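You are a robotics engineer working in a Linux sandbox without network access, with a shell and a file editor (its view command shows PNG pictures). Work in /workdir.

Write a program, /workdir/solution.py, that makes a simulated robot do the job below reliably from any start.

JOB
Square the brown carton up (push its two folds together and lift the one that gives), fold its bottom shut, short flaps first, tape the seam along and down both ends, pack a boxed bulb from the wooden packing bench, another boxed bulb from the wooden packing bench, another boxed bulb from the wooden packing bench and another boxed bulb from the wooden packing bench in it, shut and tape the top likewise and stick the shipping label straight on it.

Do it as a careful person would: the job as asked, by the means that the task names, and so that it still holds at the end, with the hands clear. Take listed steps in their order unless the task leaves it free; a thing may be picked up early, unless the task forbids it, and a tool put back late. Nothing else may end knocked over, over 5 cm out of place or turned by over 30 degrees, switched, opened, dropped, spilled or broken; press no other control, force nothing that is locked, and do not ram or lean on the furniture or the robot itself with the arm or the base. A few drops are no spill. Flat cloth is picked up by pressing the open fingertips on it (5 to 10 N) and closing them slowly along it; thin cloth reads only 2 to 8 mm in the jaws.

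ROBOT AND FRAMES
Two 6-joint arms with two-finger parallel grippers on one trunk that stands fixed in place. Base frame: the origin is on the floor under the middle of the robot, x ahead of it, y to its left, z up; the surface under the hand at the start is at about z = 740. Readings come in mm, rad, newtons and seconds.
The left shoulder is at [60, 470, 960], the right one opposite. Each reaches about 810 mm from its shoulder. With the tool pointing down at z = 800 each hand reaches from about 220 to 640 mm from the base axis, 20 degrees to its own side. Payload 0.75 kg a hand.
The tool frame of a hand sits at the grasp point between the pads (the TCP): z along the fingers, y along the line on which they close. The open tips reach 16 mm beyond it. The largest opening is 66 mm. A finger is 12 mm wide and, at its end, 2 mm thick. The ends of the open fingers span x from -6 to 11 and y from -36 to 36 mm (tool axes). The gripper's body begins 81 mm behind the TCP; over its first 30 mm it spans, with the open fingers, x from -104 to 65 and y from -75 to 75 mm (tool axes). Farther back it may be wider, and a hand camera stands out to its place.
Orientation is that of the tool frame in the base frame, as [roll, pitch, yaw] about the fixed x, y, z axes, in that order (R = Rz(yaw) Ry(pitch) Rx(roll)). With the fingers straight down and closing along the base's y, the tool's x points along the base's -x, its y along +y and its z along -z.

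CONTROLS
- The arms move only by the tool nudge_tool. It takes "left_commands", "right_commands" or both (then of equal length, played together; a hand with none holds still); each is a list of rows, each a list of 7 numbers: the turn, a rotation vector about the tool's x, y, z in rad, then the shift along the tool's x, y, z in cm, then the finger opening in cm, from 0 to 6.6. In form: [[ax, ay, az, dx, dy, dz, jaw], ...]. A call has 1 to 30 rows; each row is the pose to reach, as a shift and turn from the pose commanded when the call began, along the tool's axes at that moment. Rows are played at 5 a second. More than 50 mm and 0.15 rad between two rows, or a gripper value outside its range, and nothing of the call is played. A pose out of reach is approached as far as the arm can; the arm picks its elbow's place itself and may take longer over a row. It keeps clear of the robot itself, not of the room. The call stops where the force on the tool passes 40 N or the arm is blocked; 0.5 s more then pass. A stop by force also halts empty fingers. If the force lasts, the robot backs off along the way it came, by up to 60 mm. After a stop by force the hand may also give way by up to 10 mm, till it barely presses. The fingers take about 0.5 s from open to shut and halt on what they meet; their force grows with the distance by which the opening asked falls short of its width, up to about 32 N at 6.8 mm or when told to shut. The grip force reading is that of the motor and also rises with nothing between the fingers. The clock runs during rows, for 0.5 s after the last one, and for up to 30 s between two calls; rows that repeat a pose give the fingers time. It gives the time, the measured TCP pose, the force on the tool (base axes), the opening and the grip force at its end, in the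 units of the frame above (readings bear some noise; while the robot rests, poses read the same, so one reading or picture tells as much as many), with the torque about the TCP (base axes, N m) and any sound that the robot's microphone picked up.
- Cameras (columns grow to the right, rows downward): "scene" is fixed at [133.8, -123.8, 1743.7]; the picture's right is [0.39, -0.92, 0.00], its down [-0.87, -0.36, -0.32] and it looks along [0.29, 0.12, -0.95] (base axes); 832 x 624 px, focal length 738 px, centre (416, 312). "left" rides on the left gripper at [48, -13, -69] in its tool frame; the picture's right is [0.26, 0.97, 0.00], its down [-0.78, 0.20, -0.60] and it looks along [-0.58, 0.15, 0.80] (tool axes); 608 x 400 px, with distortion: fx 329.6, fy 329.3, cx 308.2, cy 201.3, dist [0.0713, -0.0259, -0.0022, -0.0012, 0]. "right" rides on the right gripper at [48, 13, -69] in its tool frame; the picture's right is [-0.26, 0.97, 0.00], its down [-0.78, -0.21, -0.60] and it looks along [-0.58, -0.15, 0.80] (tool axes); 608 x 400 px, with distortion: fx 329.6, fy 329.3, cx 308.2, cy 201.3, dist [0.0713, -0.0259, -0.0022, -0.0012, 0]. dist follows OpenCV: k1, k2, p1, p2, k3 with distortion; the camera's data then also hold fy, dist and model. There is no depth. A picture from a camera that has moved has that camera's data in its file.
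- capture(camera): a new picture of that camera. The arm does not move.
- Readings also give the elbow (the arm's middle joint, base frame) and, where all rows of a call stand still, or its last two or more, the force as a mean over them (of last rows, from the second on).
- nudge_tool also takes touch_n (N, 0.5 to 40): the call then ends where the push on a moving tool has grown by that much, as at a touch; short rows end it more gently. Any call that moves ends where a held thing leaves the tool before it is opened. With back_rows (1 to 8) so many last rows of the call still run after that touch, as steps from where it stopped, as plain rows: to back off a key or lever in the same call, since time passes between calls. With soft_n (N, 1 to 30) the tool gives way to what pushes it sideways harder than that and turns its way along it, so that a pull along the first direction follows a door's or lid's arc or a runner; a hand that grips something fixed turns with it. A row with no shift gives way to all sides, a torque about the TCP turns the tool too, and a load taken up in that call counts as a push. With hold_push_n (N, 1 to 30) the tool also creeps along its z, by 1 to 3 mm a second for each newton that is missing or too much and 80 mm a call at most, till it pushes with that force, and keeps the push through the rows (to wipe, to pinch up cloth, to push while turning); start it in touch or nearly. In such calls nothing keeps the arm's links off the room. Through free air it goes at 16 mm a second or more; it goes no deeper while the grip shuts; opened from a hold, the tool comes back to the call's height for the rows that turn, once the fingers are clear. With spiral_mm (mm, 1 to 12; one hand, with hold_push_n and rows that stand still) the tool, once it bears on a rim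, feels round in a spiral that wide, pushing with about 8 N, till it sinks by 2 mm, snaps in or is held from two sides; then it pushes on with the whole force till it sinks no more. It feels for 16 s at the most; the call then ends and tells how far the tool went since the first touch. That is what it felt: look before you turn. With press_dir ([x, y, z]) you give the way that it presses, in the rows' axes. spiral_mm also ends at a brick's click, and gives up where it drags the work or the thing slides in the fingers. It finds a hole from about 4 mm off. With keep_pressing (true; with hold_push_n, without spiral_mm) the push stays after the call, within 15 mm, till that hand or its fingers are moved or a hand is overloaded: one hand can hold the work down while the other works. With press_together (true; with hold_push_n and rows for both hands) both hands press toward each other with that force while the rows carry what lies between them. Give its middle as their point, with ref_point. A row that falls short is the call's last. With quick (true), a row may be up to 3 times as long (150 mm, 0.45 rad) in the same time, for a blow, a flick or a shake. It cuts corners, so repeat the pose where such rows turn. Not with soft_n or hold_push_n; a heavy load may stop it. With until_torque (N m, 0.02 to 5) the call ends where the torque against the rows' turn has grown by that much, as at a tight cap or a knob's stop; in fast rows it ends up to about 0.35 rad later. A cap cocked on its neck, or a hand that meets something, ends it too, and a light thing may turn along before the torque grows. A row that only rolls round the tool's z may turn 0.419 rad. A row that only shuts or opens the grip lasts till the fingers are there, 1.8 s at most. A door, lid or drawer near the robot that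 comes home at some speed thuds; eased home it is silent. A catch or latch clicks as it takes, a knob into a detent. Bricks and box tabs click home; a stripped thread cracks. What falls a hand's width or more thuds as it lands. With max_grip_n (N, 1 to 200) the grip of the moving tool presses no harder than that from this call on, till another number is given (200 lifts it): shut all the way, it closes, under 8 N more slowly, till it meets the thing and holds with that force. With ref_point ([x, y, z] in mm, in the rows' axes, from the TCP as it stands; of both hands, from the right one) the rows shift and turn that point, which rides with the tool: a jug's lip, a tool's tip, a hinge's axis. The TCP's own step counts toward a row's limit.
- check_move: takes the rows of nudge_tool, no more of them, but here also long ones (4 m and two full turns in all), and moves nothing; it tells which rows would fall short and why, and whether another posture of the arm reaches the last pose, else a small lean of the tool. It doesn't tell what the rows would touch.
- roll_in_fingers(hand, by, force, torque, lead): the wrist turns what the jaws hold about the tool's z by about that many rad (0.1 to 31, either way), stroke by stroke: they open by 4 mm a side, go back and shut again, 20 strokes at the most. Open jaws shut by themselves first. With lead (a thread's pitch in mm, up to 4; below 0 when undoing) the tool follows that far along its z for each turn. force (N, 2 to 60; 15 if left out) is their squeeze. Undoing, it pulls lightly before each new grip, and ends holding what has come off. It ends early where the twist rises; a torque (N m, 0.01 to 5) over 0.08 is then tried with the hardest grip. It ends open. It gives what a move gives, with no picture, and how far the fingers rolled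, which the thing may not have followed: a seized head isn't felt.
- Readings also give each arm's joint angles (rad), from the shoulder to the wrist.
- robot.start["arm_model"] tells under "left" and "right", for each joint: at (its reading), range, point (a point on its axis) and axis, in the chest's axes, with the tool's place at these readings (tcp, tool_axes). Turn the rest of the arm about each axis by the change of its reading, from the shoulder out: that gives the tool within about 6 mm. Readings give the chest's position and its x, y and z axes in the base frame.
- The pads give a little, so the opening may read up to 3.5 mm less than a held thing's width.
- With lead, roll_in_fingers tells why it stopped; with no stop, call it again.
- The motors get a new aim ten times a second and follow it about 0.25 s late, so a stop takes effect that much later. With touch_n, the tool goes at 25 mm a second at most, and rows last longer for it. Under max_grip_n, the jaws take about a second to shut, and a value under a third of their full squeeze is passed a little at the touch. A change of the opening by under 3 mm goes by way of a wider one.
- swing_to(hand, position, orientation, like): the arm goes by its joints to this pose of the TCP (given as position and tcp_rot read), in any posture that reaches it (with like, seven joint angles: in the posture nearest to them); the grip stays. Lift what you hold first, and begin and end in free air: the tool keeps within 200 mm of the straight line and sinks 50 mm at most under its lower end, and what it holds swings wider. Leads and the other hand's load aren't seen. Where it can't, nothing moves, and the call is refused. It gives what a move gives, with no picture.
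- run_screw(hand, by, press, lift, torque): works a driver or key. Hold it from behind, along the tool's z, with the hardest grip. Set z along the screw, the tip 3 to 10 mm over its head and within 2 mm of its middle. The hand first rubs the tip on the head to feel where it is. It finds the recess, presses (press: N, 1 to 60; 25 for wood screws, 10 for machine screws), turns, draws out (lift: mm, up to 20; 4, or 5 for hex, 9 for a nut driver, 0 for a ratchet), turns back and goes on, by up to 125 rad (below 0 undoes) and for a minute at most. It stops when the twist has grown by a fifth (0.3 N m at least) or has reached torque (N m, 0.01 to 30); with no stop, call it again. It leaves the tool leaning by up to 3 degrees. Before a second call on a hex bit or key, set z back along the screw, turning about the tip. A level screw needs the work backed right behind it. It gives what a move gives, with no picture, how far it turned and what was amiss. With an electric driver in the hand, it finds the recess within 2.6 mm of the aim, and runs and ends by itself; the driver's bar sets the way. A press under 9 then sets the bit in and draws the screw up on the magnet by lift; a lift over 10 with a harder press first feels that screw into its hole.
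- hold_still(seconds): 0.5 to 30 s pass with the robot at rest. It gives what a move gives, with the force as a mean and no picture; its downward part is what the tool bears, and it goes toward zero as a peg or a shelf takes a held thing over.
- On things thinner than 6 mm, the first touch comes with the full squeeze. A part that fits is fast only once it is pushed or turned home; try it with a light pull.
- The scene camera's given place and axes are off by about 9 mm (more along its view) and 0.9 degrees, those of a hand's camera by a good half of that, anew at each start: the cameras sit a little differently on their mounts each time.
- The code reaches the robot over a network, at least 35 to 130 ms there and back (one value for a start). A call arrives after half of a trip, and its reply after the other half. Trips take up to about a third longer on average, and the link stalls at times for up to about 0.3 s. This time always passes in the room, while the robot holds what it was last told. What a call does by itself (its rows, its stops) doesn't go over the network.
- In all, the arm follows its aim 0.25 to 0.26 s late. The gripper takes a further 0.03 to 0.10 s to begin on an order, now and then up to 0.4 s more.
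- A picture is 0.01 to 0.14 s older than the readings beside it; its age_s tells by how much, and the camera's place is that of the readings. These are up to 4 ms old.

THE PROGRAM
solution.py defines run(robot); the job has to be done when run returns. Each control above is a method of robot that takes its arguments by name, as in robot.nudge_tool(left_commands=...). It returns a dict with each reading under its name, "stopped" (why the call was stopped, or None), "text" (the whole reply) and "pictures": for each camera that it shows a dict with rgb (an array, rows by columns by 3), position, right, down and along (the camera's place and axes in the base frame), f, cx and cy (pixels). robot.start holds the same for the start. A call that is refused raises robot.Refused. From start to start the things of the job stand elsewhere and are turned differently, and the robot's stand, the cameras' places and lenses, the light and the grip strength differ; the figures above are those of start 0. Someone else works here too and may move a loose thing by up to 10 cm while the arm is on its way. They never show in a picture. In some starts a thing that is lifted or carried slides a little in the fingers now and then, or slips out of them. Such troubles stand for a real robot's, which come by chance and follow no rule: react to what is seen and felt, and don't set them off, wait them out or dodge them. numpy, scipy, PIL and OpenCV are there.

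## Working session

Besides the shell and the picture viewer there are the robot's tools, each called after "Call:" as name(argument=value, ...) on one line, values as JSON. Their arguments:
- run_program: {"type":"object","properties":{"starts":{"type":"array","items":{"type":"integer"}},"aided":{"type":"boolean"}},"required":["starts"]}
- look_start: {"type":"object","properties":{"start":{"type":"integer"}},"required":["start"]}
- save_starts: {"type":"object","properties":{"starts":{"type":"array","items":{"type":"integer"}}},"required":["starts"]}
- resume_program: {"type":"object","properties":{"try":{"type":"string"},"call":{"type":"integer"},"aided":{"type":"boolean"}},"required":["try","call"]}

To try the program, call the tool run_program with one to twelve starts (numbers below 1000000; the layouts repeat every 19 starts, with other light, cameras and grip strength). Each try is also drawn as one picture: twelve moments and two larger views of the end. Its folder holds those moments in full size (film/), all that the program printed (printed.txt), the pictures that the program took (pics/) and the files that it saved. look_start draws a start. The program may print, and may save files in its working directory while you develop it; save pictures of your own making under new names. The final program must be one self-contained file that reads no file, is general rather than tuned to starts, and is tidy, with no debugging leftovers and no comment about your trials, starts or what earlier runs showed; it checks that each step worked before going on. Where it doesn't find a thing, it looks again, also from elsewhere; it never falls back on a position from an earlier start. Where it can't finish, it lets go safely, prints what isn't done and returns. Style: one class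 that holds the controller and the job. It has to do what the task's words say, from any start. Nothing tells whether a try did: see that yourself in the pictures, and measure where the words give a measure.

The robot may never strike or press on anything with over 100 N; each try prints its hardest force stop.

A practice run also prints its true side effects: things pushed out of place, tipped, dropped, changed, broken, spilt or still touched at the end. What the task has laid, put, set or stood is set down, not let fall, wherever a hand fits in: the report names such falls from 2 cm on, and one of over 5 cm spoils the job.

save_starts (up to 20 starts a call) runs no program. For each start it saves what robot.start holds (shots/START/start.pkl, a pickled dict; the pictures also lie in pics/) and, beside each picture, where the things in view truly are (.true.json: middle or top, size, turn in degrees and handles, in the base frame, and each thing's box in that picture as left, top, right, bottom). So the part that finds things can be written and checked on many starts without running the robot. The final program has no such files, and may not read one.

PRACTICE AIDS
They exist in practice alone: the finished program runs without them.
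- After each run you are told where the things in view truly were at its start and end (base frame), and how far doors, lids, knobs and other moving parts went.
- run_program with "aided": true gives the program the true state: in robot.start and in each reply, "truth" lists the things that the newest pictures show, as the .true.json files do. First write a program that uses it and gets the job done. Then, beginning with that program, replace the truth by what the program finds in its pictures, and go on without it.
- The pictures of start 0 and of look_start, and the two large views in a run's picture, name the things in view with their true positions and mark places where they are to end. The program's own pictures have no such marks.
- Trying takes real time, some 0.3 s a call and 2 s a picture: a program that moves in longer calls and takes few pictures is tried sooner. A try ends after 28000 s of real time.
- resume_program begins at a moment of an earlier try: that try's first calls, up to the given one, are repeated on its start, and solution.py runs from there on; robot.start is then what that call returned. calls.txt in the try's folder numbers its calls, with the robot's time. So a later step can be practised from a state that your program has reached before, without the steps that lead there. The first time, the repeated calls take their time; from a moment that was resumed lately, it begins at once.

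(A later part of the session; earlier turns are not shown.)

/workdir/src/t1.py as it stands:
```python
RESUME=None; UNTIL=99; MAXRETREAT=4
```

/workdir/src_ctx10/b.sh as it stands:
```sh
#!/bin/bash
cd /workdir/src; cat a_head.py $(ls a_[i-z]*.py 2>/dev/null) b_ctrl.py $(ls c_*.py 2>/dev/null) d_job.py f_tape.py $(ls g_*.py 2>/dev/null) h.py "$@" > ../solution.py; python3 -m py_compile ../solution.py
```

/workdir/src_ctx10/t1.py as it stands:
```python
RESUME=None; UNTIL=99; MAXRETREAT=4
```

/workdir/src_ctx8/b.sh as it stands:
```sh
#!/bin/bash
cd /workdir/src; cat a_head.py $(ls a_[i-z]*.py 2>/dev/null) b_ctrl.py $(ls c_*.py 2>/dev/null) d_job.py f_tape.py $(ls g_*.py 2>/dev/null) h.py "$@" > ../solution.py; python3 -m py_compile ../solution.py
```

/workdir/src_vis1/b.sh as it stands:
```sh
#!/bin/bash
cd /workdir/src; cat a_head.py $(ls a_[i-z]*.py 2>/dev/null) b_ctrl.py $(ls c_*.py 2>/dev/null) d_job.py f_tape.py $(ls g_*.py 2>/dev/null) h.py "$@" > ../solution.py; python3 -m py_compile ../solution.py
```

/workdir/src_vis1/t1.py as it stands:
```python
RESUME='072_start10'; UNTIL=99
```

```bash
cd /workdir; ls runs/087_start2/pics/*.png | xargs -n1 basename | tr '\n' ' '; python3 dev/m.py 087 3 0.8 330,180,832,624 scene
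```

```text
314_left.png 315_right.png 316_scene.png 319_left.png 320_right.png 321_scene.png 324_right.png 327_right.png 331_right.png 342_left.png 343_right.png 344_scene.png 347_right.png 350_right.png 353_right.png 367_left.png 368_right.png 369_scene.png 372_right.png 375_right.png 378_right.png 392_left.png 393_right.png 394_scene.png 397_scene.png 405_left.png 406_right.png 407_scene.png 410_right.png 413_right.png 416_right.png 430_left.png 431_right.png 432_scene.png 435_right.png 438_right.png 441_right.png (1203, 1065)
```

View /tmp/m.png

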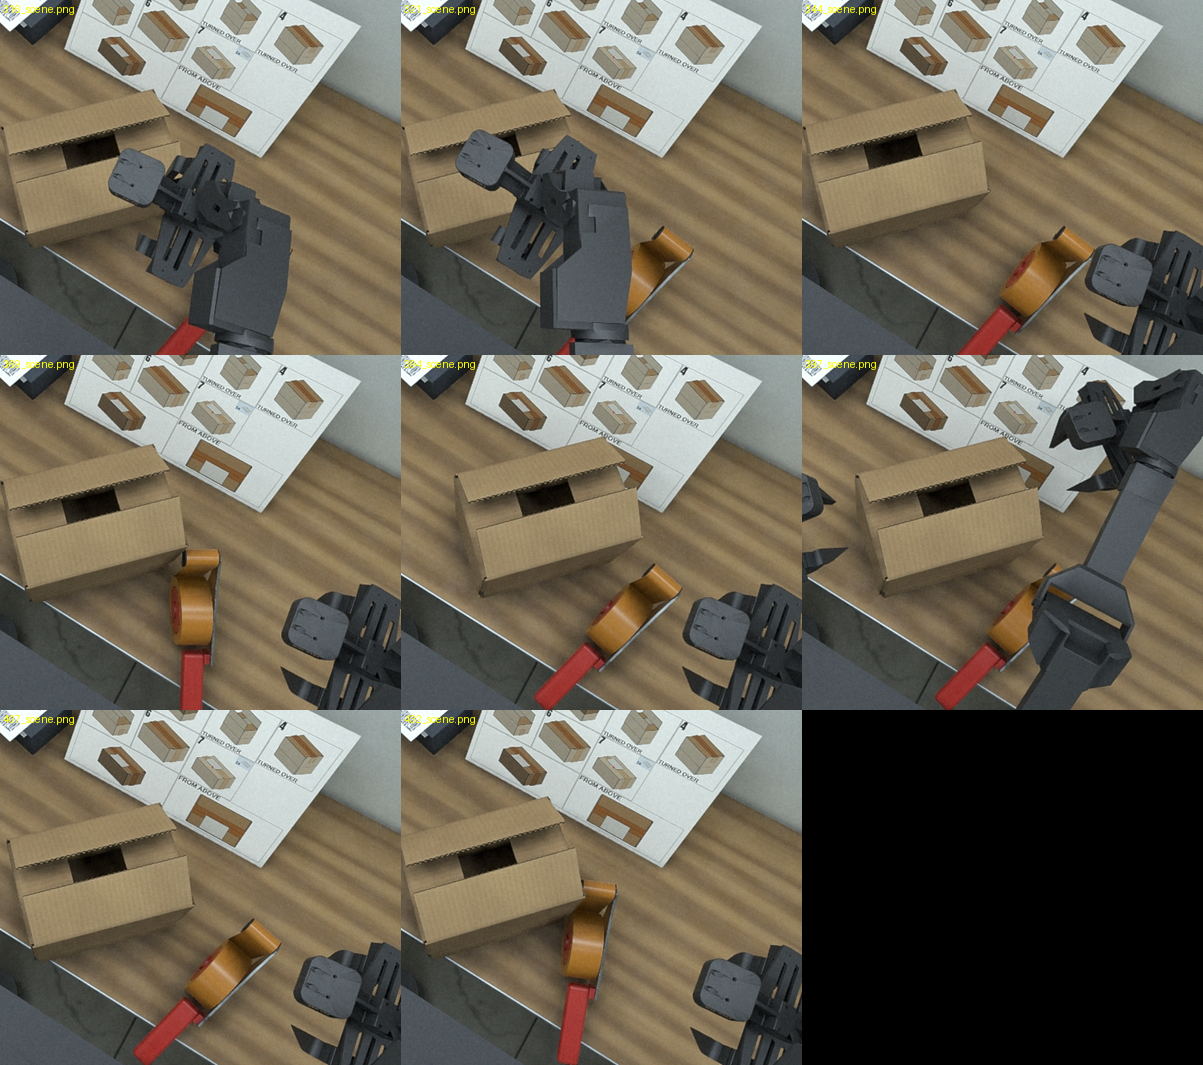

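```bash
cd /workdir/src; echo "RESUME=None; UNTIL=99; MAXRETREAT=7" > t1.py; ./b.sh t1.py
```

```text
(no output)
```

Call:
run_program(starts=[2,4,7,9,11,13,25,0,8,15], aided=true)

```text
start 2: the program ran to its end; ended at 1585 s after 741 calls; force stops 0; side effects: none; picture: runs/088_start2/film.png
truly, at the start (base frame, mm): brown carton middle [418.0, -231.0, 742.0], turned -100.0 degrees; boxed bulb middle [461.0, 110.0, 764.0], turned 14.0 degrees; brown carton inside top [369.0, -222.0, 823.0], turned -100.0 degrees; boxed bulb middle [470.0, 24.0, 764.0], turned -4.0 degrees; boxed bulb middle [340.0, 5.0, 764.0], turned 12.0 degrees; boxed bulb middle [347.0, 136.0, 764.0], turned 22.0 degrees; shipping label middle [609.0, 80.0, 815.0], turned -104.0 degrees; brown carton left bottom flap middle [334.0, -175.0, 748.0], turned to 0.0 degrees (shut 90.0, open 0.0); brown carton front bottom flap middle [323.0, -214.0, 742.0], turned to 0.0 degrees (shut 90.0, open 0.0); brown carton left wall middle [425.0, -192.0, 748.0], turned to 2.0 degrees (shut 90.0, open 0.0); brown carton back bottom flap middle [294.0, -371.0, 751.0], turned to 0.0 degrees (shut 90.0, open 0.0); brown carton left top flap middle [516.0, -209.0, 748.0], turned to 0.0 degrees (shut 90.0, open 0.0); brown carton front top flap middle [513.0, -249.0, 742.0], turned to 0.0 degrees (shut 90.0, open 0.0); brown carton back wall middle [389.0, -389.0, 751.0], turned to 178.0 degrees (shut 90.0, open 0.0); label feeder middle [634.0, 73.0, 777.0], turned -104.0 degrees; brown carton back top flap middle [484.0, -406.0, 751.0], turned to 0.0 degrees (shut 90.0, open 0.0)
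truly, at the end (base frame, mm): brown carton middle [450.0, -150.0, 797.0], turned -44.0 degrees; shipping label middle [418.0, -184.0, 855.0], turned -133.0 degrees; brown carton left top flap middle [335.0, -153.0, 849.0], turned to 90.0 degrees (shut 90.0, open 0.0); brown carton right top flap middle [452.0, -266.0, 849.0], turned to 90.0 degrees (shut 90.0, open 0.0); brown carton left wall middle [306.0, -125.0, 797.0], turned to 89.9 degrees (shut 90.0, open 0.0); brown carton back top flap middle [365.0, -239.0, 853.0], turned to 90.1 degrees (shut 90.0, open 0.0); red tape gun middle [520.0, -578.0, 769.0], turned -7.0 degrees; brown carton front top flap middle [422.0, -180.0, 853.0], turned to 90.3 degrees (shut 90.0, open 0.0); brown carton back wall middle [337.0, -268.0, 797.0], turned to 90.1 degrees (shut 90.0, open 0.0); brown carton right wall middle [481.0, -294.0, 797.0], turned to 89.9 degrees (shut 90.0, open 0.0); label feeder middle [634.0, 73.0, 777.0], turned -104.0 degrees
truly, parts that move: brown carton left bottom flap turns from 90 (shut) to 0 (open) degrees: 0 at the start, 0 to 96.1 on the way, 89.7 at the end; brown carton front bottom flap turns from 90 (shut) to 0 (open) degrees: 0 at the start, 0 to 90.3 on the way, 90 at the end; brown carton left wall turns from 90 (shut) to 0 (open) degrees: 2 at the start, 2 to 133.6 on the way, 89.9 at the end; brown carton back bottom flap turns from 90 (shut) to 0 (open) degrees: 0 at the start, 0 to 90.3 on the way, 90 at the end; brown carton left top flap turns from 90 (shut) to 0 (open) degrees: 0 at the start, 0 to 96.3 on the way, 90 at the end; brown carton front top flap turns from 90 (shut) to 0 (open) degrees: 0 at the start, -39.8 to 90.3 on the way, 90.3 at the end; brown carton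 back wall turns from 90 (shut) to 0 (open) degrees: 178 at the start, 46.4 to 178 on the way, 90.1 at the end; brown carton back top flap turns from 90 (shut) to 0 (open) degrees: 0 at the start, -39.8 to 90.3 on the way, 90.1 at the end
Trying to tape the bottom: the tape gun hangs askew in the fingers

start 4: the program ran to its end; ended at 1413 s after 666 calls; force stops 0; side effects: none; picture: runs/088_start4/film.png
truly, at the start (base frame, mm): brown carton middle [390.0, -140.0, 742.0], turned -90.0 degrees; boxed bulb middle [464.0, 43.0, 764.0], turned -77.0 degrees; brown carton inside top [340.0, -140.0, 823.0], turned -90.0 degrees; boxed bulb middle [435.0, 164.0, 764.0], turned 5.0 degrees; boxed bulb middle [303.0, 70.0, 764.0], turned 3.0 degrees; boxed bulb middle [309.0, 165.0, 764.0], turned -4.0 degrees; shipping label middle [575.0, 115.0, 815.0], turned -90.0 degrees; brown carton left wall middle [390.0, -100.0, 748.0], turned to 2.0 degrees (shut 90.0, open 0.0); brown carton front top flap middle [486.0, -140.0, 742.0], turned to 0.0 degrees (shut 90.0, open 0.0); brown carton back wall middle [390.0, -300.0, 751.0], turned to 178.0 degrees (shut 90.0, open 0.0); brown carton left top flap middle [482.0, -100.0, 748.0], turned to 0.0 degrees (shut 90.0, open 0.0); brown carton front bottom flap middle [294.0, -140.0, 742.0], turned to 0.0 degrees (shut 90.0, open 0.0); brown carton left bottom flap middle [298.0, -100.0, 748.0], turned to 0.0 degrees (shut 90.0, open 0.0); brown carton back top flap middle [486.0, -300.0, 751.0], turned to 0.0 degrees (shut 90.0, open 0.0); brown carton back bottom flap middle [294.0, -300.0, 751.0], turned to 0.0 degrees (shut 90.0, open 0.0); carton leaflet middle [642.0, -190.0, 873.0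], turned -90.0 degrees
truly, at the end (base frame, mm): brown carton middle [427.0, -154.0, 797.0], turned -46.0 degrees; shipping label middle [388.0, -185.0, 855.0], turned -136.0 degrees; red tape gun middle [428.0, -549.0, 769.0], turned 3.0 degrees; brown carton left top flap middle [312.0, -153.0, 849.0], turned to 90.0 degrees (shut 90.0, open 0.0); brown carton left wall middle [283.0, -124.0, 797.0], turned to 89.9 degrees (shut 90.0, open 0.0); brown carton right top flap middle [425.0, -269.0, 849.0], turned to 90.0 degrees (shut 90.0, open 0.0); brown carton back top flap middle [339.0, -240.0, 853.0], turned to 90.1 degrees (shut 90.0, open 0.0); brown carton front top flap middle [398.0, -182.0, 853.0], turned to 90.3 degrees (shut 90.0, open 0.0); brown carton back wall middle [310.0, -268.0, 797.0], turned to 90.1 degrees (shut 90.0, open 0.0); brown carton right wall middle [453.0, -299.0, 797.0], turned to 89.9 degrees (shut 90.0, open 0.0); label feeder middle [601.0, 115.0, 777.0], turned -90.0 degrees
truly, parts that move: brown carton left wall turns from 90 (shut) to 0 (open) degrees: 2 at the start, 2 to 132.7 on the way, 89.9 at the end; brown carton front top flap turns from 90 (shut) to 0 (open) degrees: 0 at the start, -41.4 to 90.3 on the way, 90.3 at the end; brown carton back wall turns from 90 (shut) to 0 (open) degrees: 178 at the start, 47.3 to 178 on the way, 90.1 at the end; brown carton left top flap turns from 90 (shut) to 0 (open) degrees: 0 at the start, 0 to 96.6 on the way, 90 at the end; brown carton front bottom flap turns from 90 (shut) to 0 (open) degrees: 0 at the start, 0 to 90.3 on the way, 90 at the end; brown carton left bottom flap turns from 90 (shut) to 0 (open) degrees: 0 at the start, 0 to 96.6 on the way, 89.7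 at the end; brown carton back top flap turns from 90 (shut) to 0 (open) degrees: 0 at the start, -40.5 to 90.3 on the way, 90.1 at the end; brown carton back bottom flap turns from 90 (shut) to 0 (open) degrees: 0 at the start, 0 to 90.3 on the way, 90 at the end

start 7: the program ran to its end; ended at 1282 s after 731 calls; force stops 1, the hardest at 40 N; side effects: none; picture: runs/088_start7/film.png
truly, at the start (base frame, mm): brown carton middle [390.0, -126.0, 742.0], turned -103.0 degrees; boxed bulb middle [315.0, 192.0, 764.0], turned -4.0 degrees; brown carton inside top [342.0, -116.0, 823.0], turned -103.0 degrees; boxed bulb middle [428.0, 75.0, 764.0], turned -78.0 degrees; boxed bulb middle [317.0, 74.0, 764.0], turned -12.0 degrees; boxed bulb middle [434.0, 202.0, 764.0], turned 3.0 degrees; shipping label middle [562.0, 112.0, 815.0], turned -93.0 degrees; brown carton left bottom flap middle [309.0, -67.0, 748.0], turned to 0.0 degrees (shut 90.0, open 0.0); brown carton left wall middle [399.0, -87.0, 748.0], turned to 2.0 degrees (shut 90.0, open 0.0); brown carton front bottom flap middle [296.0, -105.0, 742.0], turned to 0.0 degrees (shut 90.0, open 0.0); brown carton left top flap middle [489.0, -108.0, 748.0], turned to 0.0 degrees (shut 90.0, open 0.0); brown carton front top flap middle [484.0, -148.0, 742.0], turned to 0.0 degrees (shut 90.0, open 0.0); brown carton back bottom flap middle [261.0, -261.0, 751.0], turned to 0.0 degrees (shut 90.0, open 0.0); brown carton back wall middle [355.0, -282.0, 751.0], turned to 178.0 degrees (shut 90.0, open 0.0); brown carton back top flap middle [449.0, -304.0, 751.0], turned to 0.0 degrees (shut 90.0, open 0.0); carton leaflet middle [647.0, -188.0, 873.0], turned -90.0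 degrees
truly, at the end (base frame, mm): brown carton middle [312.0, -271.0, 876.0], turned -44.0 degrees; boxed bulb middle [273.0, 341.0, 764.0], turned 91.0 degrees; brown carton inside top [368.0, -212.0, 926.0], turned -44.0 degrees; boxed bulb middle [345.0, 344.0, 764.0], turned 91.0 degrees; boxed bulb middle [418.0, 344.0, 764.0], turned 91.0 degrees; boxed bulb middle [495.0, 343.0, 764.0], turned -90.0 degrees; shipping label middle [562.0, 112.0, 815.0], turned -93.0 degrees; brown carton front bottom flap middle [333.0, -249.0, 958.0], turned to 50.4 degrees (shut 90.0, open 0.0); brown carton right bottom flap middle [427.0, -268.0, 930.0], turned to 87.2 degrees (shut 90.0, open 0.0); brown carton right wall middle [457.0, -296.0, 876.0], turned to 89.9 degrees (shut 90.0, open 0.0); brown carton front top flap middle [312.0, -271.0, 780.0], turned to 1.1 degrees (shut 90.0, open 0.0); brown carton back bottom flap middle [403.0, -175.0, 958.0], turned to 50.3 degrees (shut 90.0, open 0.0); brown carton left bottom flap middle [309.0, -156.0, 930.0], turned to 87.1 degrees (shut 90.0, open 0.0); brown carton right top flap middle [456.0, -296.0, 784.0], turned to 0.1 degrees (shut 90.0, open 0.0); brown carton back wall middle [425.0, -153.0, 876.0], turned to 90.1 degrees (shut 90.0, open 0.0); brown carton left wall middle [280.0, -128.0, 876.0], turned to 89.9 degrees (shut 90.0, open 0.0)
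truly, parts that move: brown carton left bottom flap turns from 90 (shut) to 0 (open) degrees: 0 at the start, 0 to 95.9 on the way, 87.1 at the end; brown carton left wall turns from 90 (shut) to 0 (open) degrees: 2 at the start, 2 to 133.4 on the way, 89.9 at the end; brown carton front bottom flap turns from 90 (shut) to 0 (open) degrees: 0 at the start, 0 to 90.3 on the way, 50.4 at the end; brown carton left top flap turns from 90 (shut) to 0 (open) degrees: 0 at the start, 0 to 0.2 on the way, 0.2 at the end; brown carton front top flap turns from 90 (shut) to 0 (open) degrees: 0 at the start, 0 to 1.9 on the way, 1.1 at the end; brown carton back bottom flap turns from 90 (shut) to 0 (open) degrees: 0 at the start, 0 to 90.3 on the way, 50.3 at the end; brown carton back wall turns from 90 (shut) to 0 (open) degrees: 178 at the start, 46.6 to 178 on the way, 90.1 at the end; brown carton back top flap turns from 90 (shut) to 0 (open) degrees: 0 at the start, -0.8 to 0.4 on the way, -0.1 at the end
Trying to square the carton up: the arm was stopped
Trying to tape the bottom: the tape gun hangs askew in the fingers
Trying to tape the bottom: the tape gun hangs askew in the fingers
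Trying to tape the bottom: the tape gun hangs askew in the fingers
Trying to tape the bottom: the tape gun hangs askew in the fingers
Trying to tape the bottom: the tape gun hangs askew in the fingers

start 9: the program ran to its end; ended at 1715 s after 795 calls; force stops 0; side effects: none; picture: runs/088_start9/film.png
truly, at the start (base frame, mm): brown carton middle [405.0, -106.0, 742.0], turned -78.0 degrees; boxed bulb middle [484.0, 74.0, 764.0], turned 2.0 degrees; brown carton inside top [357.0, -116.0, 823.0], turned -78.0 degrees; boxed bulb middle [463.0, 151.0, 764.0], turned 1.0 degrees; boxed bulb middle [347.0, 85.0, 764.0], turned 9.0 degrees; boxed bulb middle [347.0, 188.0, 764.0], turned 23.0 degrees; shipping label middle [589.0, 141.0, 815.0], turned -89.0 degrees; brown carton left bottom flap middle [307.0, -86.0, 748.0], turned to 0.0 degrees (shut 90.0, open 0.0); brown carton front bottom flap middle [311.0, -126.0, 742.0], turned to 0.0 degrees (shut 90.0, open 0.0); brown carton left wall middle [397.0, -66.0, 748.0], turned to 2.0 degrees (shut 90.0, open 0.0); brown carton left top flap middle [487.0, -47.0, 748.0], turned to 0.0 degrees (shut 90.0, open 0.0); brown carton front top flap middle [500.0, -86.0, 742.0], turned to 0.0 degrees (shut 90.0, open 0.0); brown carton back bottom flap middle [345.0, -282.0, 751.0], turned to 0.0 degrees (shut 90.0, open 0.0); brown carton back wall middle [439.0, -262.0, 751.0], turned to 178.0 degrees (shut 90.0, open 0.0); brown carton back top flap middle [533.0, -242.0, 751.0], turned to 0.0 degrees (shut 90.0, open 0.0); label feeder middle [615.0, 141.0, 777.0], turned -89.0 degrees
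truly, at the end (base frame, mm): brown carton middle [442.0, -153.0, 797.0], turned -44.0 degrees; shipping label middle [408.0, -189.0, 855.0], turned -134.0 degrees; brown carton left top flap middle [327.0, -156.0, 849.0], turned to 90.0 degrees (shut 90.0, open 0.0); brown carton right top flap middle [444.0, -269.0, 849.0], turned to 90.0 degrees (shut 90.0, open 0.0); brown carton left wall middle [298.0, -128.0, 797.0], turned to 89.8 degrees (shut 90.0, open 0.0); brown carton back top flap middle [357.0, -242.0, 853.0], turned to 90.0 degrees (shut 90.0, open 0.0); brown carton front top flap middle [414.0, -183.0, 853.0], turned to 90.3 degrees (shut 90.0, open 0.0); brown carton back wall middle [329.0, -271.0, 797.0], turned to 90.2 degrees (shut 90.0, open 0.0); brown carton right wall middle [473.0, -297.0, 797.0], turned to 89.8 degrees (shut 90.0, open 0.0); label feeder middle [615.0, 141.0, 777.0], turned -89.0 degrees; red tape gun middle [589.0, -572.0, 769.0], turned 8.0 degrees
truly, parts that move: brown carton left bottom flap turns from 90 (shut) to 0 (open) degrees: 0 at the start, 0 to 96.4 on the way, 89.7 at the end; brown carton front bottom flap turns from 90 (shut) to 0 (open) degrees: 0 at the start, 0 to 90.3 on the way, 90 at the end; brown carton left wall turns from 90 (shut) to 0 (open) degrees: 2 at the start, 2 to 133 on the way, 89.8 at the end; brown carton left top flap turns from 90 (shut) to 0 (open) degrees: 0 at the start, 0 to 96.3 on the way, 90 at the end; brown carton front top flap turns from 90 (shut) to 0 (open) degrees: 0 at the start, -40.2 to 90.3 on the way, 90.3 at the end; brown carton back bottom flap turns from 90 (shut) to 0 (open) degrees: 0 at the start, 0 to 90.3 on the way, 90 at the end; brown carton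 back wall turns from 90 (shut) to 0 (open) degrees: 178 at the start, 47 to 178 on the way, 90.2 at the end; brown carton back top flap turns from 90 (shut) to 0 (open) degrees: 0 at the start, -40 to 90.3 on the way, 90 at the end
Trying to move the bulbs out of the way: it is not where it was
Trying to pack bulb 3: it is not where it was
Trying to tape the top: the pictures show that it did not work

start 11: the program ran to its end; ended at 1127 s after 616 calls; force stops 0; side effects: none; picture: runs/088_start11/film.png
truly, at the start (base frame, mm): brown carton middle [364.0, -122.0, 742.0], turned -74.0 degrees; boxed bulb middle [540.0, 179.0, 764.0], turned -13.0 degrees; brown carton inside top [316.0, -136.0, 823.0], turned -74.0 degrees; boxed bulb middle [335.0, 136.0, 764.0], turned 0.0 degrees; boxed bulb middle [330.0, 241.0, 764.0], turned 13.0 degrees; boxed bulb middle [494.0, 77.0, 764.0], turned 58.0 degrees; shipping label middle [645.0, 216.0, 815.0], turned -98.0 degrees; brown carton left bottom flap middle [264.0, -110.0, 748.0], turned to 0.0 degrees (shut 90.0, open 0.0); brown carton left wall middle [353.0, -84.0, 748.0], turned to 2.0 degrees (shut 90.0, open 0.0); brown carton front bottom flap middle [272.0, -150.0, 742.0], turned to 0.0 degrees (shut 90.0, open 0.0); label feeder middle [671.0, 212.0, 777.0], turned -98.0 degrees; brown carton left top flap middle [441.0, -58.0, 748.0], turned to 0.0 degrees (shut 90.0, open 0.0); brown carton front top flap middle [456.0, -95.0, 742.0], turned to 0.0 degrees (shut 90.0, open 0.0); brown carton back bottom flap middle [317.0, -303.0, 751.0], turned to 0.0 degrees (shut 90.0, open 0.0); brown carton back wall middle [409.0, -276.0, 751.0], turned to 178.0 degrees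 (shut 90.0, open 0.0); brown carton back top flap middle [502.0, -248.0, 751.0], turned to 0.0 degrees (shut 90.0, open 0.0)
truly, at the end (base frame, mm): brown carton middle [333.0, -268.0, 876.0], turned -44.0 degrees; boxed bulb middle [288.0, 386.0, 764.0], turned 90.0 degrees; brown carton inside top [390.0, -210.0, 926.0], turned -44.0 degrees; boxed bulb middle [362.0, 387.0, 764.0], turned 90.0 degrees; boxed bulb middle [436.0, 385.0, 764.0], turned 91.0 degrees; boxed bulb middle [507.0, 384.0, 764.0], turned 90.0 degrees; shipping label middle [645.0, 216.0, 815.0], turned -98.0 degrees; brown carton front bottom flap middle [355.0, -246.0, 957.0], turned to 51.8 degrees (shut 90.0, open 0.0); brown carton right bottom flap middle [448.0, -267.0, 930.0], turned to 87.3 degrees (shut 90.0, open 0.0); brown carton right wall middle [477.0, -295.0, 876.0], turned to 89.9 degrees (shut 90.0, open 0.0); brown carton front top flap middle [333.0, -268.0, 780.0], turned to 1.1 degrees (shut 90.0, open 0.0); brown carton left bottom flap middle [332.0, -153.0, 930.0], turned to 87.3 degrees (shut 90.0, open 0.0); brown carton back bottom flap middle [425.0, -174.0, 957.0], turned to 51.8 degrees (shut 90.0, open 0.0); brown carton right top flap middle [477.0, -295.0, 784.0], turned to -0.0 degrees (shut 90.0, open 0.0); brown carton left wall middle [303.0, -125.0, 876.0], turned to 89.9 degrees (shut 90.0, open 0.0); brown carton back wall middle [447.0, -151.0, 876.0], turned to 90.1 degrees (shut 90.0, open 0.0)
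truly, parts that move: brown carton left bottom flap turns from 90 (shut) to 0 (open) degrees: 0 at the start, 0 to 95.8 on the way, 87.3 at the end; brown carton left wall turns from 90 (shut) to 0 (open) degrees: 2 at the start, 2 to 133.3 on the way, 89.9 at the end; brown carton front bottom flap turns from 90 (shut) to 0 (open) degrees: 0 at the start, 0 to 90.3 on the way, 51.8 at the end; brown carton left top flap turns from 90 (shut) to 0 (open) degrees: 0 at the start, 0 to 0 on the way, 0 at the end; brown carton front top flap turns from 90 (shut) to 0 (open) degrees: 0 at the start, -0.2 to 1.4 on the way, 1.1 at the end; brown carton back bottom flap turns from 90 (shut) to 0 (open) degrees: 0 at the start, 0 to 90.3 on the way, 51.8 at the end; brown carton back wall turns from 90 (shut) to 0 (open) degrees: 178 at the start, 46.7 to 178 on the way, 90.1 at the end; brown carton back top flap turns from 90 (shut) to 0 (open) degrees: 0 at the start, -0.9 to 0.6 on the way, 0.6 at the end
Trying to tape the bottom: the tape gun has slid in the fingers
Trying to tape the bottom: the tape gun hangs askew in the fingers
Trying to tape the bottom: the tape gun hangs askew in the fingers
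Trying to tape the bottom: the tape gun hangs askew in the fingers
Trying to tape the bottom: the tape gun has slid in the fingers

start 13: the program ran to its end; ended at 1434 s after 653 calls; force stops 0; side effects: none; picture: runs/088_start13/film.png
truly, at the start (base frame, mm): brown carton middle [390.0, -117.0, 742.0], turned -80.0 degrees; boxed bulb middle [496.0, 71.0, 764.0], turned 21.0 degrees; brown carton inside top [341.0, -126.0, 823.0], turned -80.0 degrees; boxed bulb middle [340.0, 120.0, 764.0], turned 18.0 degrees; boxed bulb middle [337.0, 257.0, 764.0], turned -4.0 degrees; boxed bulb middle [521.0, 216.0, 764.0], turned 13.0 degrees; shipping label middle [631.0, 168.0, 815.0], turned -97.0 degrees; brown carton left wall middle [383.0, -78.0, 748.0], turned to 2.0 degrees (shut 90.0, open 0.0); brown carton left bottom flap middle [292.0, -94.0, 748.0], turned to 0.0 degrees (shut 90.0, open 0.0); brown carton front bottom flap middle [295.0, -134.0, 742.0], turned to 0.0 degrees (shut 90.0, open 0.0); brown carton left top flap middle [474.0, -62.0, 748.0], turned to 0.0 degrees (shut 90.0, open 0.0); brown carton front top flap middle [485.0, -101.0, 742.0], turned to 0.0 degrees (shut 90.0, open 0.0); brown carton back wall middle [418.0, -275.0, 751.0], turned to 178.0 degrees (shut 90.0, open 0.0); brown carton back bottom flap middle [323.0, -292.0, 751.0], turned to 0.0 degrees (shut 90.0, open 0.0); brown carton back top flap middle [513.0, -258.0, 751.0], turned to 0.0 degrees (shut 90.0, open 0.0); carton leaflet middle [692.0, -153.0, 873.0], turned -92.0 degrees
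truly, at the end (base frame, mm): brown carton middle [448.0, -157.0, 797.0], turned -45.0 degrees; shipping label middle [416.0, -187.0, 855.0], turned -135.0 degrees; brown carton left top flap middle [333.0, -158.0, 849.0], turned to 90.0 degrees (shut 90.0, open 0.0); brown carton left wall middle [304.0, -129.0, 797.0], turned to 89.9 degrees (shut 90.0, open 0.0); brown carton right top flap middle [448.0, -272.0, 849.0], turned to 90.0 degrees (shut 90.0, open 0.0); brown carton back top flap middle [362.0, -244.0, 853.0], turned to 90.0 degrees (shut 90.0, open 0.0); brown carton front top flap middle [420.0, -186.0, 853.0], turned to 90.3 degrees (shut 90.0, open 0.0); brown carton back wall middle [333.0, -273.0, 797.0], turned to 90.1 degrees (shut 90.0, open 0.0); brown carton right wall middle [477.0, -301.0, 797.0], turned to 89.9 degrees (shut 90.0, open 0.0); red tape gun middle [553.0, -503.0, 769.0], turned -22.0 degrees; label feeder middle [657.0, 165.0, 777.0], turned -97.0 degrees
truly, parts that move: brown carton left wall turns from 90 (shut) to 0 (open) degrees: 2 at the start, 2 to 133.5 on the way, 89.9 at the end; brown carton left bottom flap turns from 90 (shut) to 0 (open) degrees: 0 at the start, 0 to 96 on the way, 89.7 at the end; brown carton front bottom flap turns from 90 (shut) to 0 (open) degrees: 0 at the start, 0 to 90.3 on the way, 90 at the end; brown carton left top flap turns from 90 (shut) to 0 (open) degrees: 0 at the start, 0 to 96.1 on the way, 90 at the end; brown carton front top flap turns from 90 (shut) to 0 (open) degrees: 0 at the start, -43 to 90.3 on the way, 90.3 at the end; brown carton back wall turns from 90 (shut) to 0 (open) degrees: 178 at the start, 46.5 to 178 on the way, 90.1 at the end; brown carton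 back bottom flap turns from 90 (shut) to 0 (open) degrees: 0 at the start, 0 to 90.3 on the way, 90 at the end; brown carton back top flap turns from 90 (shut) to 0 (open) degrees: 0 at the start, -41 to 90.3 on the way, 90 at the end

start 25: the program ran to its end; ended at 2101 s after 1091 calls; force stops 1, the hardest at 40 N; side effects: none; picture: runs/088_start25/film.png
truly, at the start (base frame, mm): brown carton middle [376.0, -199.0, 742.0], turned -84.0 degrees; boxed bulb middle [496.0, 120.0, 764.0], turned -8.0 degrees; brown carton inside top [326.0, -204.0, 823.0], turned -84.0 degrees; boxed bulb middle [355.0, 15.0, 764.0], turned -24.0 degrees; boxed bulb middle [365.0, 161.0, 764.0], turned -30.0 degrees; boxed bulb middle [493.0, 8.0, 764.0], turned 116.0 degrees; shipping label middle [635.0, 73.0, 815.0], turned -95.0 degrees; brown carton left wall middle [371.0, -159.0, 748.0], turned to 2.0 degrees (shut 90.0, open 0.0); brown carton left bottom flap middle [280.0, -169.0, 748.0], turned to 0.0 degrees (shut 90.0, open 0.0); brown carton front bottom flap middle [280.0, -209.0, 742.0], turned to 0.0 degrees (shut 90.0, open 0.0); brown carton left top flap middle [463.0, -149.0, 748.0], turned to 0.0 degrees (shut 90.0, open 0.0); brown carton front top flap middle [472.0, -189.0, 742.0], turned to 0.0 degrees (shut 90.0, open 0.0); brown carton back wall middle [393.0, -358.0, 751.0], turned to 178.0 degrees (shut 90.0, open 0.0); brown carton back bottom flap middle [297.0, -368.0, 751.0], turned to 0.0 degrees (shut 90.0, open 0.0); brown carton back top flap middle [489.0, -348.0, 751.0], turned to 0.0 degrees (shut 90.0, open 0.0); carton leaflet middle [694.0, -246.0, 873.0], turned -91.0 degrees
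truly, at the end (base frame, mm): brown carton middle [449.0, -153.0, 797.0], turned -44.0 degrees; shipping label middle [414.0, -188.0, 855.0], turned -135.0 degrees; brown carton left top flap middle [334.0, -156.0, 849.0], turned to 90.0 degrees (shut 90.0, open 0.0); brown carton right top flap middle [450.0, -269.0, 849.0], turned to 90.0 degrees (shut 90.0, open 0.0); brown carton left wall middle [305.0, -127.0, 797.0], turned to 89.8 degrees (shut 90.0, open 0.0); brown carton back top flap middle [364.0, -242.0, 853.0], turned to 90.0 degrees (shut 90.0, open 0.0); brown carton front top flap middle [421.0, -182.0, 853.0], turned to 90.3 degrees (shut 90.0, open 0.0); brown carton back wall middle [335.0, -271.0, 797.0], turned to 90.2 degrees (shut 90.0, open 0.0); brown carton right wall middle [479.0, -297.0, 797.0], turned to 89.8 degrees (shut 90.0, open 0.0); red tape gun middle [580.0, -590.0, 769.0], turned 21.0 degrees; label feeder middle [661.0, 70.0, 777.0], turned -95.0 degrees
truly, parts that move: brown carton left wall turns from 90 (shut) to 0 (open) degrees: 2 at the start, 2 to 132.5 on the way, 89.8 at the end; brown carton left bottom flap turns from 90 (shut) to 0 (open) degrees: 0 at the start, 0 to 96.1 on the way, 89.7 at the end; brown carton front bottom flap turns from 90 (shut) to 0 (open) degrees: 0 at the start, 0 to 90.3 on the way, 90 at the end; brown carton left top flap turns from 90 (shut) to 0 (open) degrees: 0 at the start, 0 to 96.3 on the way, 90 at the end; brown carton front top flap turns from 90 (shut) to 0 (open) degrees: 0 at the start, -41.3 to 90.3 on the way, 90.3 at the end; brown carton back wall turns from 90 (shut) to 0 (open) degrees: 178 at the start, 47.5 to 178 on the way, 90.2 at the end; brown carton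 back bottom flap turns from 90 (shut) to 0 (open) degrees: 0 at the start, 0 to 90.3 on the way, 90 at the end; brown carton back top flap turns from 90 (shut) to 0 (open) degrees: 0 at the start, -41.9 to 90.3 on the way, 90 at the end
Trying to square the carton up: the arm was stopped
Trying to tape the bottom: the tape gun hangs askew in the fingers
Trying to tape the bottom: the tape gun hangs askew in the fingers
Trying to tape the bottom: the tape gun hangs askew in the fingers
Trying to tape the bottom: the tape gun hangs askew in the fingers

start 0: the program ran to its end; ended at 1734 s after 884 calls; force stops 0; side effects: none; picture: runs/088_start0/film.png
truly, at the start (base frame, mm): boxed bulb middle [303.0, 70.0, 764.0], turned 3.0 degrees; brown carton inside top [340.0, -140.0, 823.0], turned -90.0 degrees; boxed bulb middle [407.0, 20.0, 764.0], turned 178.0 degrees; boxed bulb middle [435.0, 164.0, 764.0], turned 5.0 degrees; boxed bulb middle [309.0, 165.0, 764.0], turned -4.0 degrees; shipping label middle [575.0, 115.0, 815.0], turned -90.0 degrees; brown carton left wall middle [390.0, -100.0, 748.0], turned to 2.0 degrees (shut 90.0, open 0.0); brown carton back wall middle [390.0, -300.0, 751.0], turned to 178.0 degrees (shut 90.0, open 0.0); brown carton front bottom flap middle [294.0, -140.0, 742.0], turned to 0.0 degrees (shut 90.0, open 0.0); brown carton left bottom flap middle [298.0, -100.0, 748.0], turned to 0.0 degrees (shut 90.0, open 0.0); brown carton front top flap middle [486.0, -140.0, 742.0], turned to 0.0 degrees (shut 90.0, open 0.0); brown carton back bottom flap middle [294.0, -300.0, 751.0], turned to 0.0 degrees (shut 90.0, open 0.0); brown carton left top flap middle [482.0, -100.0, 748.0], turned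 to 0.0 degrees (shut 90.0, open 0.0); brown carton back top flap middle [486.0, -300.0, 751.0], turned to 0.0 degrees (shut 90.0, open 0.0); label feeder middle [601.0, 115.0, 777.0], turned -90.0 degrees; carton leaflet middle [642.0, -190.0, 873.0], turned -90.0 degrees
truly, at the end (base frame, mm): brown carton middle [422.0, -151.0, 797.0], turned -44.0 degrees; shipping label middle [389.0, -183.0, 855.0], turned -134.0 degrees; red tape gun middle [427.0, -548.0, 769.0], turned 4.0 degrees; brown carton left top flap middle [306.0, -153.0, 849.0], turned to 90.0 degrees (shut 90.0, open 0.0); brown carton right top flap middle [423.0, -266.0, 849.0], turned to 90.0 degrees (shut 90.0, open 0.0); brown carton left wall middle [277.0, -125.0, 797.0], turned to 89.9 degrees (shut 90.0, open 0.0); brown carton back top flap middle [336.0, -239.0, 853.0], turned to 90.1 degrees (shut 90.0, open 0.0); brown carton front top flap middle [393.0, -180.0, 853.0], turned to 90.3 degrees (shut 90.0, open 0.0); brown carton back wall middle [308.0, -268.0, 797.0], turned to 90.1 degrees (shut 90.0, open 0.0); brown carton right wall middle [452.0, -294.0, 797.0], turned to 89.9 degrees (shut 90.0, open 0.0); label feeder middle [601.0, 115.0, 777.0], turned -90.0 degrees
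truly, parts that move: brown carton left wall turns from 90 (shut) to 0 (open) degrees: 2 at the start, 2 to 134.1 on the way, 89.9 at the end; brown carton back wall turns from 90 (shut) to 0 (open) degrees: 178 at the start, 45.9 to 178 on the way, 90.1 at the end; brown carton front bottom flap turns from 90 (shut) to 0 (open) degrees: 0 at the start, 0 to 90.3 on the way, 90 at the end; brown carton left bottom flap turns from 90 (shut) to 0 (open) degrees: 0 at the start, 0 to 96.1 on the way, 89.7 at the end; brown carton front top flap turns from 90 (shut) to 0 (open) degrees: 0 at the start, -43.2 to 90.3 on the way, 90.3 at the end; brown carton back bottom flap turns from 90 (shut) to 0 (open) degrees: 0 at the start, 0 to 90.3 on the way, 90 at the end; brown carton left top flap turns from 90 (shut) to 0 (open) degrees: 0 at the start, 0 to 96.7 on the way, 90 at the end; brown carton back top flap turns from 90 (shut) to 0 (open) degrees: 0 at the start, -37.9 to 90.3 on the way, 90.1 at the end
Trying to tape the bottom: the tape gun hangs askew in the fingers
Trying to pack bulb 1: the bulb is not in the fingers
Trying to tape the top: the tape gun hangs askew in the fingers

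start 8: the program ran to its end; ended at 1676 s after 810 calls; force stops 1, the hardest at 40 N; side effects: none; picture: runs/088_start8/film.png
truly, at the start (base frame, mm): brown carton middle [385.0, -109.0, 742.0], turned -82.0 degrees; boxed bulb middle [342.0, 121.0, 764.0], turned -4.0 degrees; brown carton inside top [336.0, -116.0, 823.0], turned -82.0 degrees; boxed bulb middle [462.0, 106.0, 764.0], turned 159.0 degrees; boxed bulb middle [369.0, 192.0, 764.0], turned 1.0 degrees; boxed bulb middle [562.0, 208.0, 764.0], turned 19.0 degrees; shipping label middle [678.0, 167.0, 815.0], turned -89.0 degrees; brown carton left wall middle [379.0, -69.0, 748.0], turned to 2.0 degrees (shut 90.0, open 0.0); brown carton left bottom flap middle [288.0, -82.0, 748.0], turned to 0.0 degrees (shut 90.0, open 0.0); brown carton front bottom flap middle [290.0, -122.0, 742.0], turned to 0.0 degrees (shut 90.0, open 0.0); brown carton left top flap middle [471.0, -57.0, 748.0], turned to 0.0 degrees (shut 90.0, open 0.0); brown carton front top flap middle [480.0, -96.0, 742.0], turned to 0.0 degrees (shut 90.0, open 0.0); brown carton back wall middle [407.0, -268.0, 751.0], turned to 178.0 degrees (shut 90.0, open 0.0); brown carton back bottom flap middle [312.0, -281.0, 751.0], turned to 0.0 degrees (shut 90.0, open 0.0); brown carton back top flap middle [502.0, -254.0, 751.0], turned to 0.0 degrees (shut 90.0, open 0.0); carton leaflet middle [694.0, -125.0, 873.0], turned -90.0 degrees
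truly, at the end (base frame, mm): brown carton middle [450.0, -149.0, 797.0], turned -43.0 degrees; shipping label middle [415.0, -182.0, 855.0], turned -133.0 degrees; red tape gun middle [486.0, -500.0, 769.0], turned -22.0 degrees; brown carton left top flap middle [335.0, -153.0, 849.0], turned to 90.0 degrees (shut 90.0, open 0.0); brown carton right top flap middle [453.0, -264.0, 849.0], turned to 90.0 degrees (shut 90.0, open 0.0); brown carton left wall middle [305.0, -125.0, 797.0], turned to 89.8 degrees (shut 90.0, open 0.0); brown carton back top flap middle [366.0, -238.0, 853.0], turned to 90.0 degrees (shut 90.0, open 0.0); brown carton front top flap middle [422.0, -178.0, 853.0], turned to 90.3 degrees (shut 90.0, open 0.0); brown carton back wall middle [338.0, -268.0, 797.0], turned to 90.2 degrees (shut 90.0, open 0.0); brown carton right wall middle [483.0, -292.0, 797.0], turned to 89.8 degrees (shut 90.0, open 0.0)
truly, parts that move: brown carton left wall turns from 90 (shut) to 0 (open) degrees: 2 at the start, 2 to 133 on the way, 89.8 at the end; brown carton left bottom flap turns from 90 (shut) to 0 (open) degrees: 0 at the start, 0 to 96 on the way, 89.7 at the end; brown carton front bottom flap turns from 90 (shut) to 0 (open) degrees: 0 at the start, 0 to 90.3 on the way, 90 at the end; brown carton left top flap turns from 90 (shut) to 0 (open) degrees: 0 at the start, 0 to 96.4 on the way, 90 at the end; brown carton front top flap turns from 90 (shut) to 0 (open) degrees: 0 at the start, -43 to 90.3 on the way, 90.3 at the end; brown carton back wall turns from 90 (shut) to 0 (open) degrees: 178 at the start, 47 to 178 on the way, 90.2 at the end; brown carton back bottom flap turns from 90 (shut) to 0 (open) degrees: 0 at the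 start, 0 to 90.3 on the way, 90 at the end; brown carton back top flap turns from 90 (shut) to 0 (open) degrees: 0 at the start, -43.2 to 90.3 on the way, 90 at the end
Trying to move the bulbs out of the way: the bulb is not in the fingers
Trying to move the bulbs out of the way: the arm was stopped
Trying to tape the top: the pictures show that it did not work

start 15: the program ran to its end; ended at 1288 s after 728 calls; force stops 0; side effects: none; picture: runs/088_start15/film.png
truly, at the start (base frame, mm): brown carton middle [390.0, -140.0, 742.0], turned -90.0 degrees; boxed bulb middle [435.0, 164.0, 764.0], turned 5.0 degrees; brown carton inside top [340.0, -140.0, 823.0], turned -90.0 degrees; boxed bulb middle [450.0, 67.0, 764.0], turned -64.0 degrees; boxed bulb middle [309.0, 165.0, 764.0], turned -4.0 degrees; boxed bulb middle [303.0, 70.0, 764.0], turned 3.0 degrees; shipping label middle [575.0, 115.0, 815.0], turned -90.0 degrees; brown carton left bottom flap middle [298.0, -100.0, 748.0], turned to 0.0 degrees (shut 90.0, open 0.0); brown carton front bottom flap middle [294.0, -140.0, 742.0], turned to 0.0 degrees (shut 90.0, open 0.0); brown carton left wall middle [390.0, -100.0, 748.0], turned to 2.0 degrees (shut 90.0, open 0.0); brown carton back bottom flap middle [294.0, -300.0, 751.0], turned to 0.0 degrees (shut 90.0, open 0.0); brown carton left top flap middle [482.0, -100.0, 748.0], turned to 0.0 degrees (shut 90.0, open 0.0); brown carton back wall middle [390.0, -300.0, 751.0], turned to 178.0 degrees (shut 90.0, open 0.0); brown carton front top flap middle [486.0, -140.0, 742.0], turned to 0.0 degrees (shut 90.0, open 0.0); brown carton back top flap middle [486.0, -300.0, 751.0], turned to 0.0 degrees (shut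 90.0, open 0.0); label feeder middle [601.0, 115.0, 777.0], turned -90.0 degrees
truly, at the end (base frame, mm): brown carton middle [302.0, -260.0, 876.0], turned -45.0 degrees; boxed bulb middle [280.0, 343.0, 764.0], turned 90.0 degrees; brown carton inside top [359.0, -202.0, 926.0], turned -45.0 degrees; boxed bulb middle [351.0, 339.0, 764.0], turned -91.0 degrees; boxed bulb middle [425.0, 341.0, 764.0], turned 90.0 degrees; boxed bulb middle [498.0, 336.0, 764.0], turned -90.0 degrees; shipping label middle [575.0, 115.0, 815.0], turned -90.0 degrees; brown carton front bottom flap middle [330.0, -231.0, 932.0], turned to 90.2 degrees (shut 90.0, open 0.0); brown carton right bottom flap middle [417.0, -259.0, 928.0], turned to 90.0 degrees (shut 90.0, open 0.0); brown carton right wall middle [446.0, -288.0, 876.0], turned to 89.9 degrees (shut 90.0, open 0.0); brown carton front top flap middle [302.0, -260.0, 780.0], turned to 0.1 degrees (shut 90.0, open 0.0); brown carton back bottom flap middle [388.0, -173.0, 932.0], turned to 90.3 degrees (shut 90.0, open 0.0); brown carton left bottom flap middle [302.0, -145.0, 928.0], turned to 90.0 degrees (shut 90.0, open 0.0); brown carton right top flap middle [446.0, -288.0, 784.0], turned to -0.0 degrees (shut 90.0, open 0.0); red tape gun middle [417.0, -547.0, 769.0], turned 5.0 degrees; brown carton back wall middle [417.0, -144.0, 876.0], turned to 90.1 degrees (shut 90.0, open 0.0)
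truly, parts that move: brown carton left bottom flap turns from 90 (shut) to 0 (open) degrees: 0 at the start, 0 to 96.2 on the way, 90 at the end; brown carton front bottom flap turns from 90 (shut) to 0 (open) degrees: 0 at the start, 0 to 90.3 on the way, 90.2 at the end; brown carton left wall turns from 90 (shut) to 0 (open) degrees: 2 at the start, 2 to 132.7 on the way, 89.9 at the end; brown carton back bottom flap turns from 90 (shut) to 0 (open) degrees: 0 at the start, 0 to 90.3 on the way, 90.3 at the end; brown carton left top flap turns from 90 (shut) to 0 (open) degrees: 0 at the start, 0 to 0 on the way, 0 at the end; brown carton back wall turns from 90 (shut) to 0 (open) degrees: 178 at the start, 47.3 to 178 on the way, 90.1 at the end; brown carton front top flap turns from 90 (shut) to 0 (open) degrees: 0 at the start, 0 to 1.8 on the way, 0.1 at the end; brown carton back top flap turns from 90 (shut) to 0 (open) degrees: 0 at the start, -1.3 to 0.4 on the way, 0.4 at the end
Trying to move the bulbs out of the way: it is not where it was
Trying to tape the bottom: the pictures show that it did not work
Trying to tape the bottom: the tape gun hangs askew in the fingers
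Trying to tape the bottom: the tape gun hangs askew in the fingers
Trying to tape the bottom: the tape gun hangs askew in the fingers
Trying to tape the bottom: the tape gun hangs askew in the fingers
```

```bash
cd /workdir; for k in 7 11 15; do echo "--- $k"; awk '/== 10/,0' runs/088_start$k/log.txt | grep -v "locate\|T:" | cut -c1-150 | head -34; done
```

```text
--- 7
== 10 tape the bottom 520.1
   hover likeliest:1816 84 [0 0] far 84 [0 0]
   gun (630 -591 -3) (638 -588 -2)
   confirm gun_s (630 -592 -2) d [ 0.5 -0.9] 0.4 fit 0.9 84 tint 1.0 [90 71 71]
   grip right 22.1 12.8
   grip right 21.8 19.6
   gun in hand True 0.87 hang 53.0 at [-220.2   34.   -12.4]
     true [54.7 -0.3 -0.5] [-218.8   36.9  -11. ] roller err [ 7.  -1.7 -4. ]
   grip right 21.9 12.6
   grip right 21.8 19.9
   gun in hand True 0.9 hang 53.9 at [-219.6   34.   -13.9]
     true [54.6 -0.  -0.7] [-219.    36.8  -11.2] roller err [ 4.8 -2.9 -2.9]
   grip right 21.9 13.1
   grip right 21.8 19.7
   gun in hand True 0.88 hang 54.2 at [-219.5   34.   -15.3]
     true [55.   0.3 -0.2] [-218.7   36.9  -11.5] roller err [ 6.1 -3.9 -3.4]
   grip right 21.9 13.6
   grip right 21.8 19.5
   gun in hand True 0.87 hang 54.5 at [-219.4   34.   -16.6]
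     true [55.  -0.3 -0.5] [-218.9   37.4  -11. ] roller err [ 6.5 -2.3 -4.4]
   grip right 21.9 13.2
   grip right 21.8 19.7
   gun in hand True 0.87 hang 54.7 at [-219.5   34.   -17.8]
     true [54.8 -0.4 -0.4] [-218.9   36.7  -11.2] roller err [ 6.2 -1.3 -4. ]
   grip right 21.9 13.5
   grip right 21.8 20.1
   gun in hand True 0.92 hang 55.0 at [-219.2   34.   -18.9]
     true [55.2 -0.4  0.8] [-219.5   37.5  -11.2] roller err [ 6.3 -1.9 -5.1]
   grip right 21.9 13.6
   grip right 21.8 19.9
RETREAT <run_path>.Mishap: the tape gun hangs askew in the fingers ['tape:1478', 'fetch_gun:1364', 'settle_gun:1358']
   handle gun_has_slid:1809 0.91 39607 36585
   grip right 21.9 13.4
   gun (631 -585 -0) (638 -583 -0)
--- 11
== 10 tape the bottom 439.1
   hover likeliest:1816 125 [0 0] far 125 [0 0]
   gun (646 -529 22) (651 -529 22)
   confirm gun_s (647 -530 22) d [ 1.3 -0.3] -0.3 fit 0.92 59 tint 1.0 [92 73 85]
   grip right 21.9 12.4
   grip right 21.8 19.0
   gun in hand True 0.86 hang 74.2 at [-220.7   34.   -12.5]
     true [73.9  1.  -0.4] [-219.    35.6  -12.5] roller err [-0.3 -5.5  2.6]
   hover likeliest:1816 66 [0 0] far 66 [0 0]
   hold [-2 0 2] z 72.2 F [0 -2 22]
   handle gun_has_slid:1809 0.48 32617 17924
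RETREAT <run_path>.Mishap: the tape gun has slid in the fingers ['tape:1480', 'run_tape:1427']
   handle gun_has_slid:1809 0.4 39793 17924
   gun in hand True 0.92 hang 74.2 at [-220.3   34.   -13.9]
     true [73.9  0.2 -0.1] [-218.8   35.7  -13. ] roller err [ 0.3 -2.7  1.8]
   grip right 21.9 13.4
   gun (644 -530 24) (649 -532 22)
   confirm gun_s (646 -530 23) d [1.2 0. ] -0.7 fit 0.81 83 tint 1.0 [81 71 77]
   grip right 22.0 12.3
   grip right 21.8 20.0
   gun in hand True 0.85 hang 54.4 at [-220.1   34.   -12.6]
     true [54.7  0.1 -0.6] [-217.3   35.2  -15. ] roller err [ 1.1 -1.7  2.6]
   grip right 21.9 13.3
   grip right 21.8 19.8
   gun in hand True 0.87 hang 54.4 at [-220.3   34.   -14. ]
     true [54.3  0.1  0.2] [-217.5   36.2  -15.5] roller err [-0.2 -2.6  3.7]
   grip right 21.9 13.1
   grip right 21.8 19.9
   gun in hand True 0.87 hang 54.8 at [-219.8   34.   -15.4]
     true [54.4  0.2  0.3] [-217.6   35.4  -15.3] roller err [ 0.1 -2.3  3.1]
   grip right 21.9 13.0
   grip right 21.8 20.3
   gun in hand True 0.86 hang 54.9 at [-220.    34.   -16.7]
     true [54.9  0.2 -0.7] [-217.5   36.1  -15.4] roller err [ 2.8 -3.1  1.2]
--- 15
== 10 tape the bottom 487.0
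   hover likeliest:1816 119 [0 0] far 119 [0 0]
   gun (569 -579 5) (570 -586 5)
   confirm gun_s (571 -578 5) d [1.7 1. ] -0.3 fit 0.97 86 tint 1.0 [97 97 97]
   grip right 22.0 12.6
   grip right 21.8 19.7
   gun in hand True 0.88 hang 71.7 at [-220.9   34.   -12.4]
     true [70.9 -0.2  0.3] [-220.6   27.7  -14.6] roller err [-5.   6.9  2.2]
   hover likeliest:1816 76 [0 0] far 76 [0 0]
   hold [-2 0 0] z 71.0 F [0 -1 20]
   handle gun_has_slid:1809 0.75 47985 36881
   feel [-0.3  1.2  2.3] along -220.9 true roller [-13 -138 5] hang,pry [72 -7]
   hold [-2 1 0] z 66.1 F [1 -1 23]
   feel [-0.2 -2.8 -0. ] along -220.9 true roller [-12 -62 68] hang,pry [71 -4]
   >> heard: snap, rip
   >> heard: snap
   feel [ 0.1 -1.3  4.2] along -222.6 true roller [-6 130 41] hang,pry [72 7]
   >> heard: snap
   handle gun_has_slid:1809 0.55 38684 36881
   gun in hand True 0.87 hang 77.2 at [-222.8   34.   -14. ]
     true [75.6  2.4  0.3] [-223.5   27.   -15.6] roller err [-7.7 -2.1  2.9]
   grip right 21.8 13.2
   grip right 21.8 19.3
   gun in hand True 0.89 hang 72.0 at [-222.1   34.   -15.4]
     true [71.2  0.1  0.8] [-224.    27.5  -15.4] roller err [-3.6  6.2 -0.5]
   grip right 21.8 13.2
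   tape shows False
RETREAT <run_path>.Mishap: the pictures show that it did not work []
   gun (567 -582 5) (567 -589 4)
   confirm gun_s (568 -582 5) d [1.7 0.1] 0.2 fit 0.8 86 tint 1.0 [80 78 73]
   grip right 22.0 12.5
   grip right 21.8 20.2
   gun in hand True 0.85 hang 57.7 at [-220.7   34.   -12.3]
     true [57.6 -0.4 -0.2] [-220.1   28.3  -13.8] roller err [-1.2  7.4  1.2]
```

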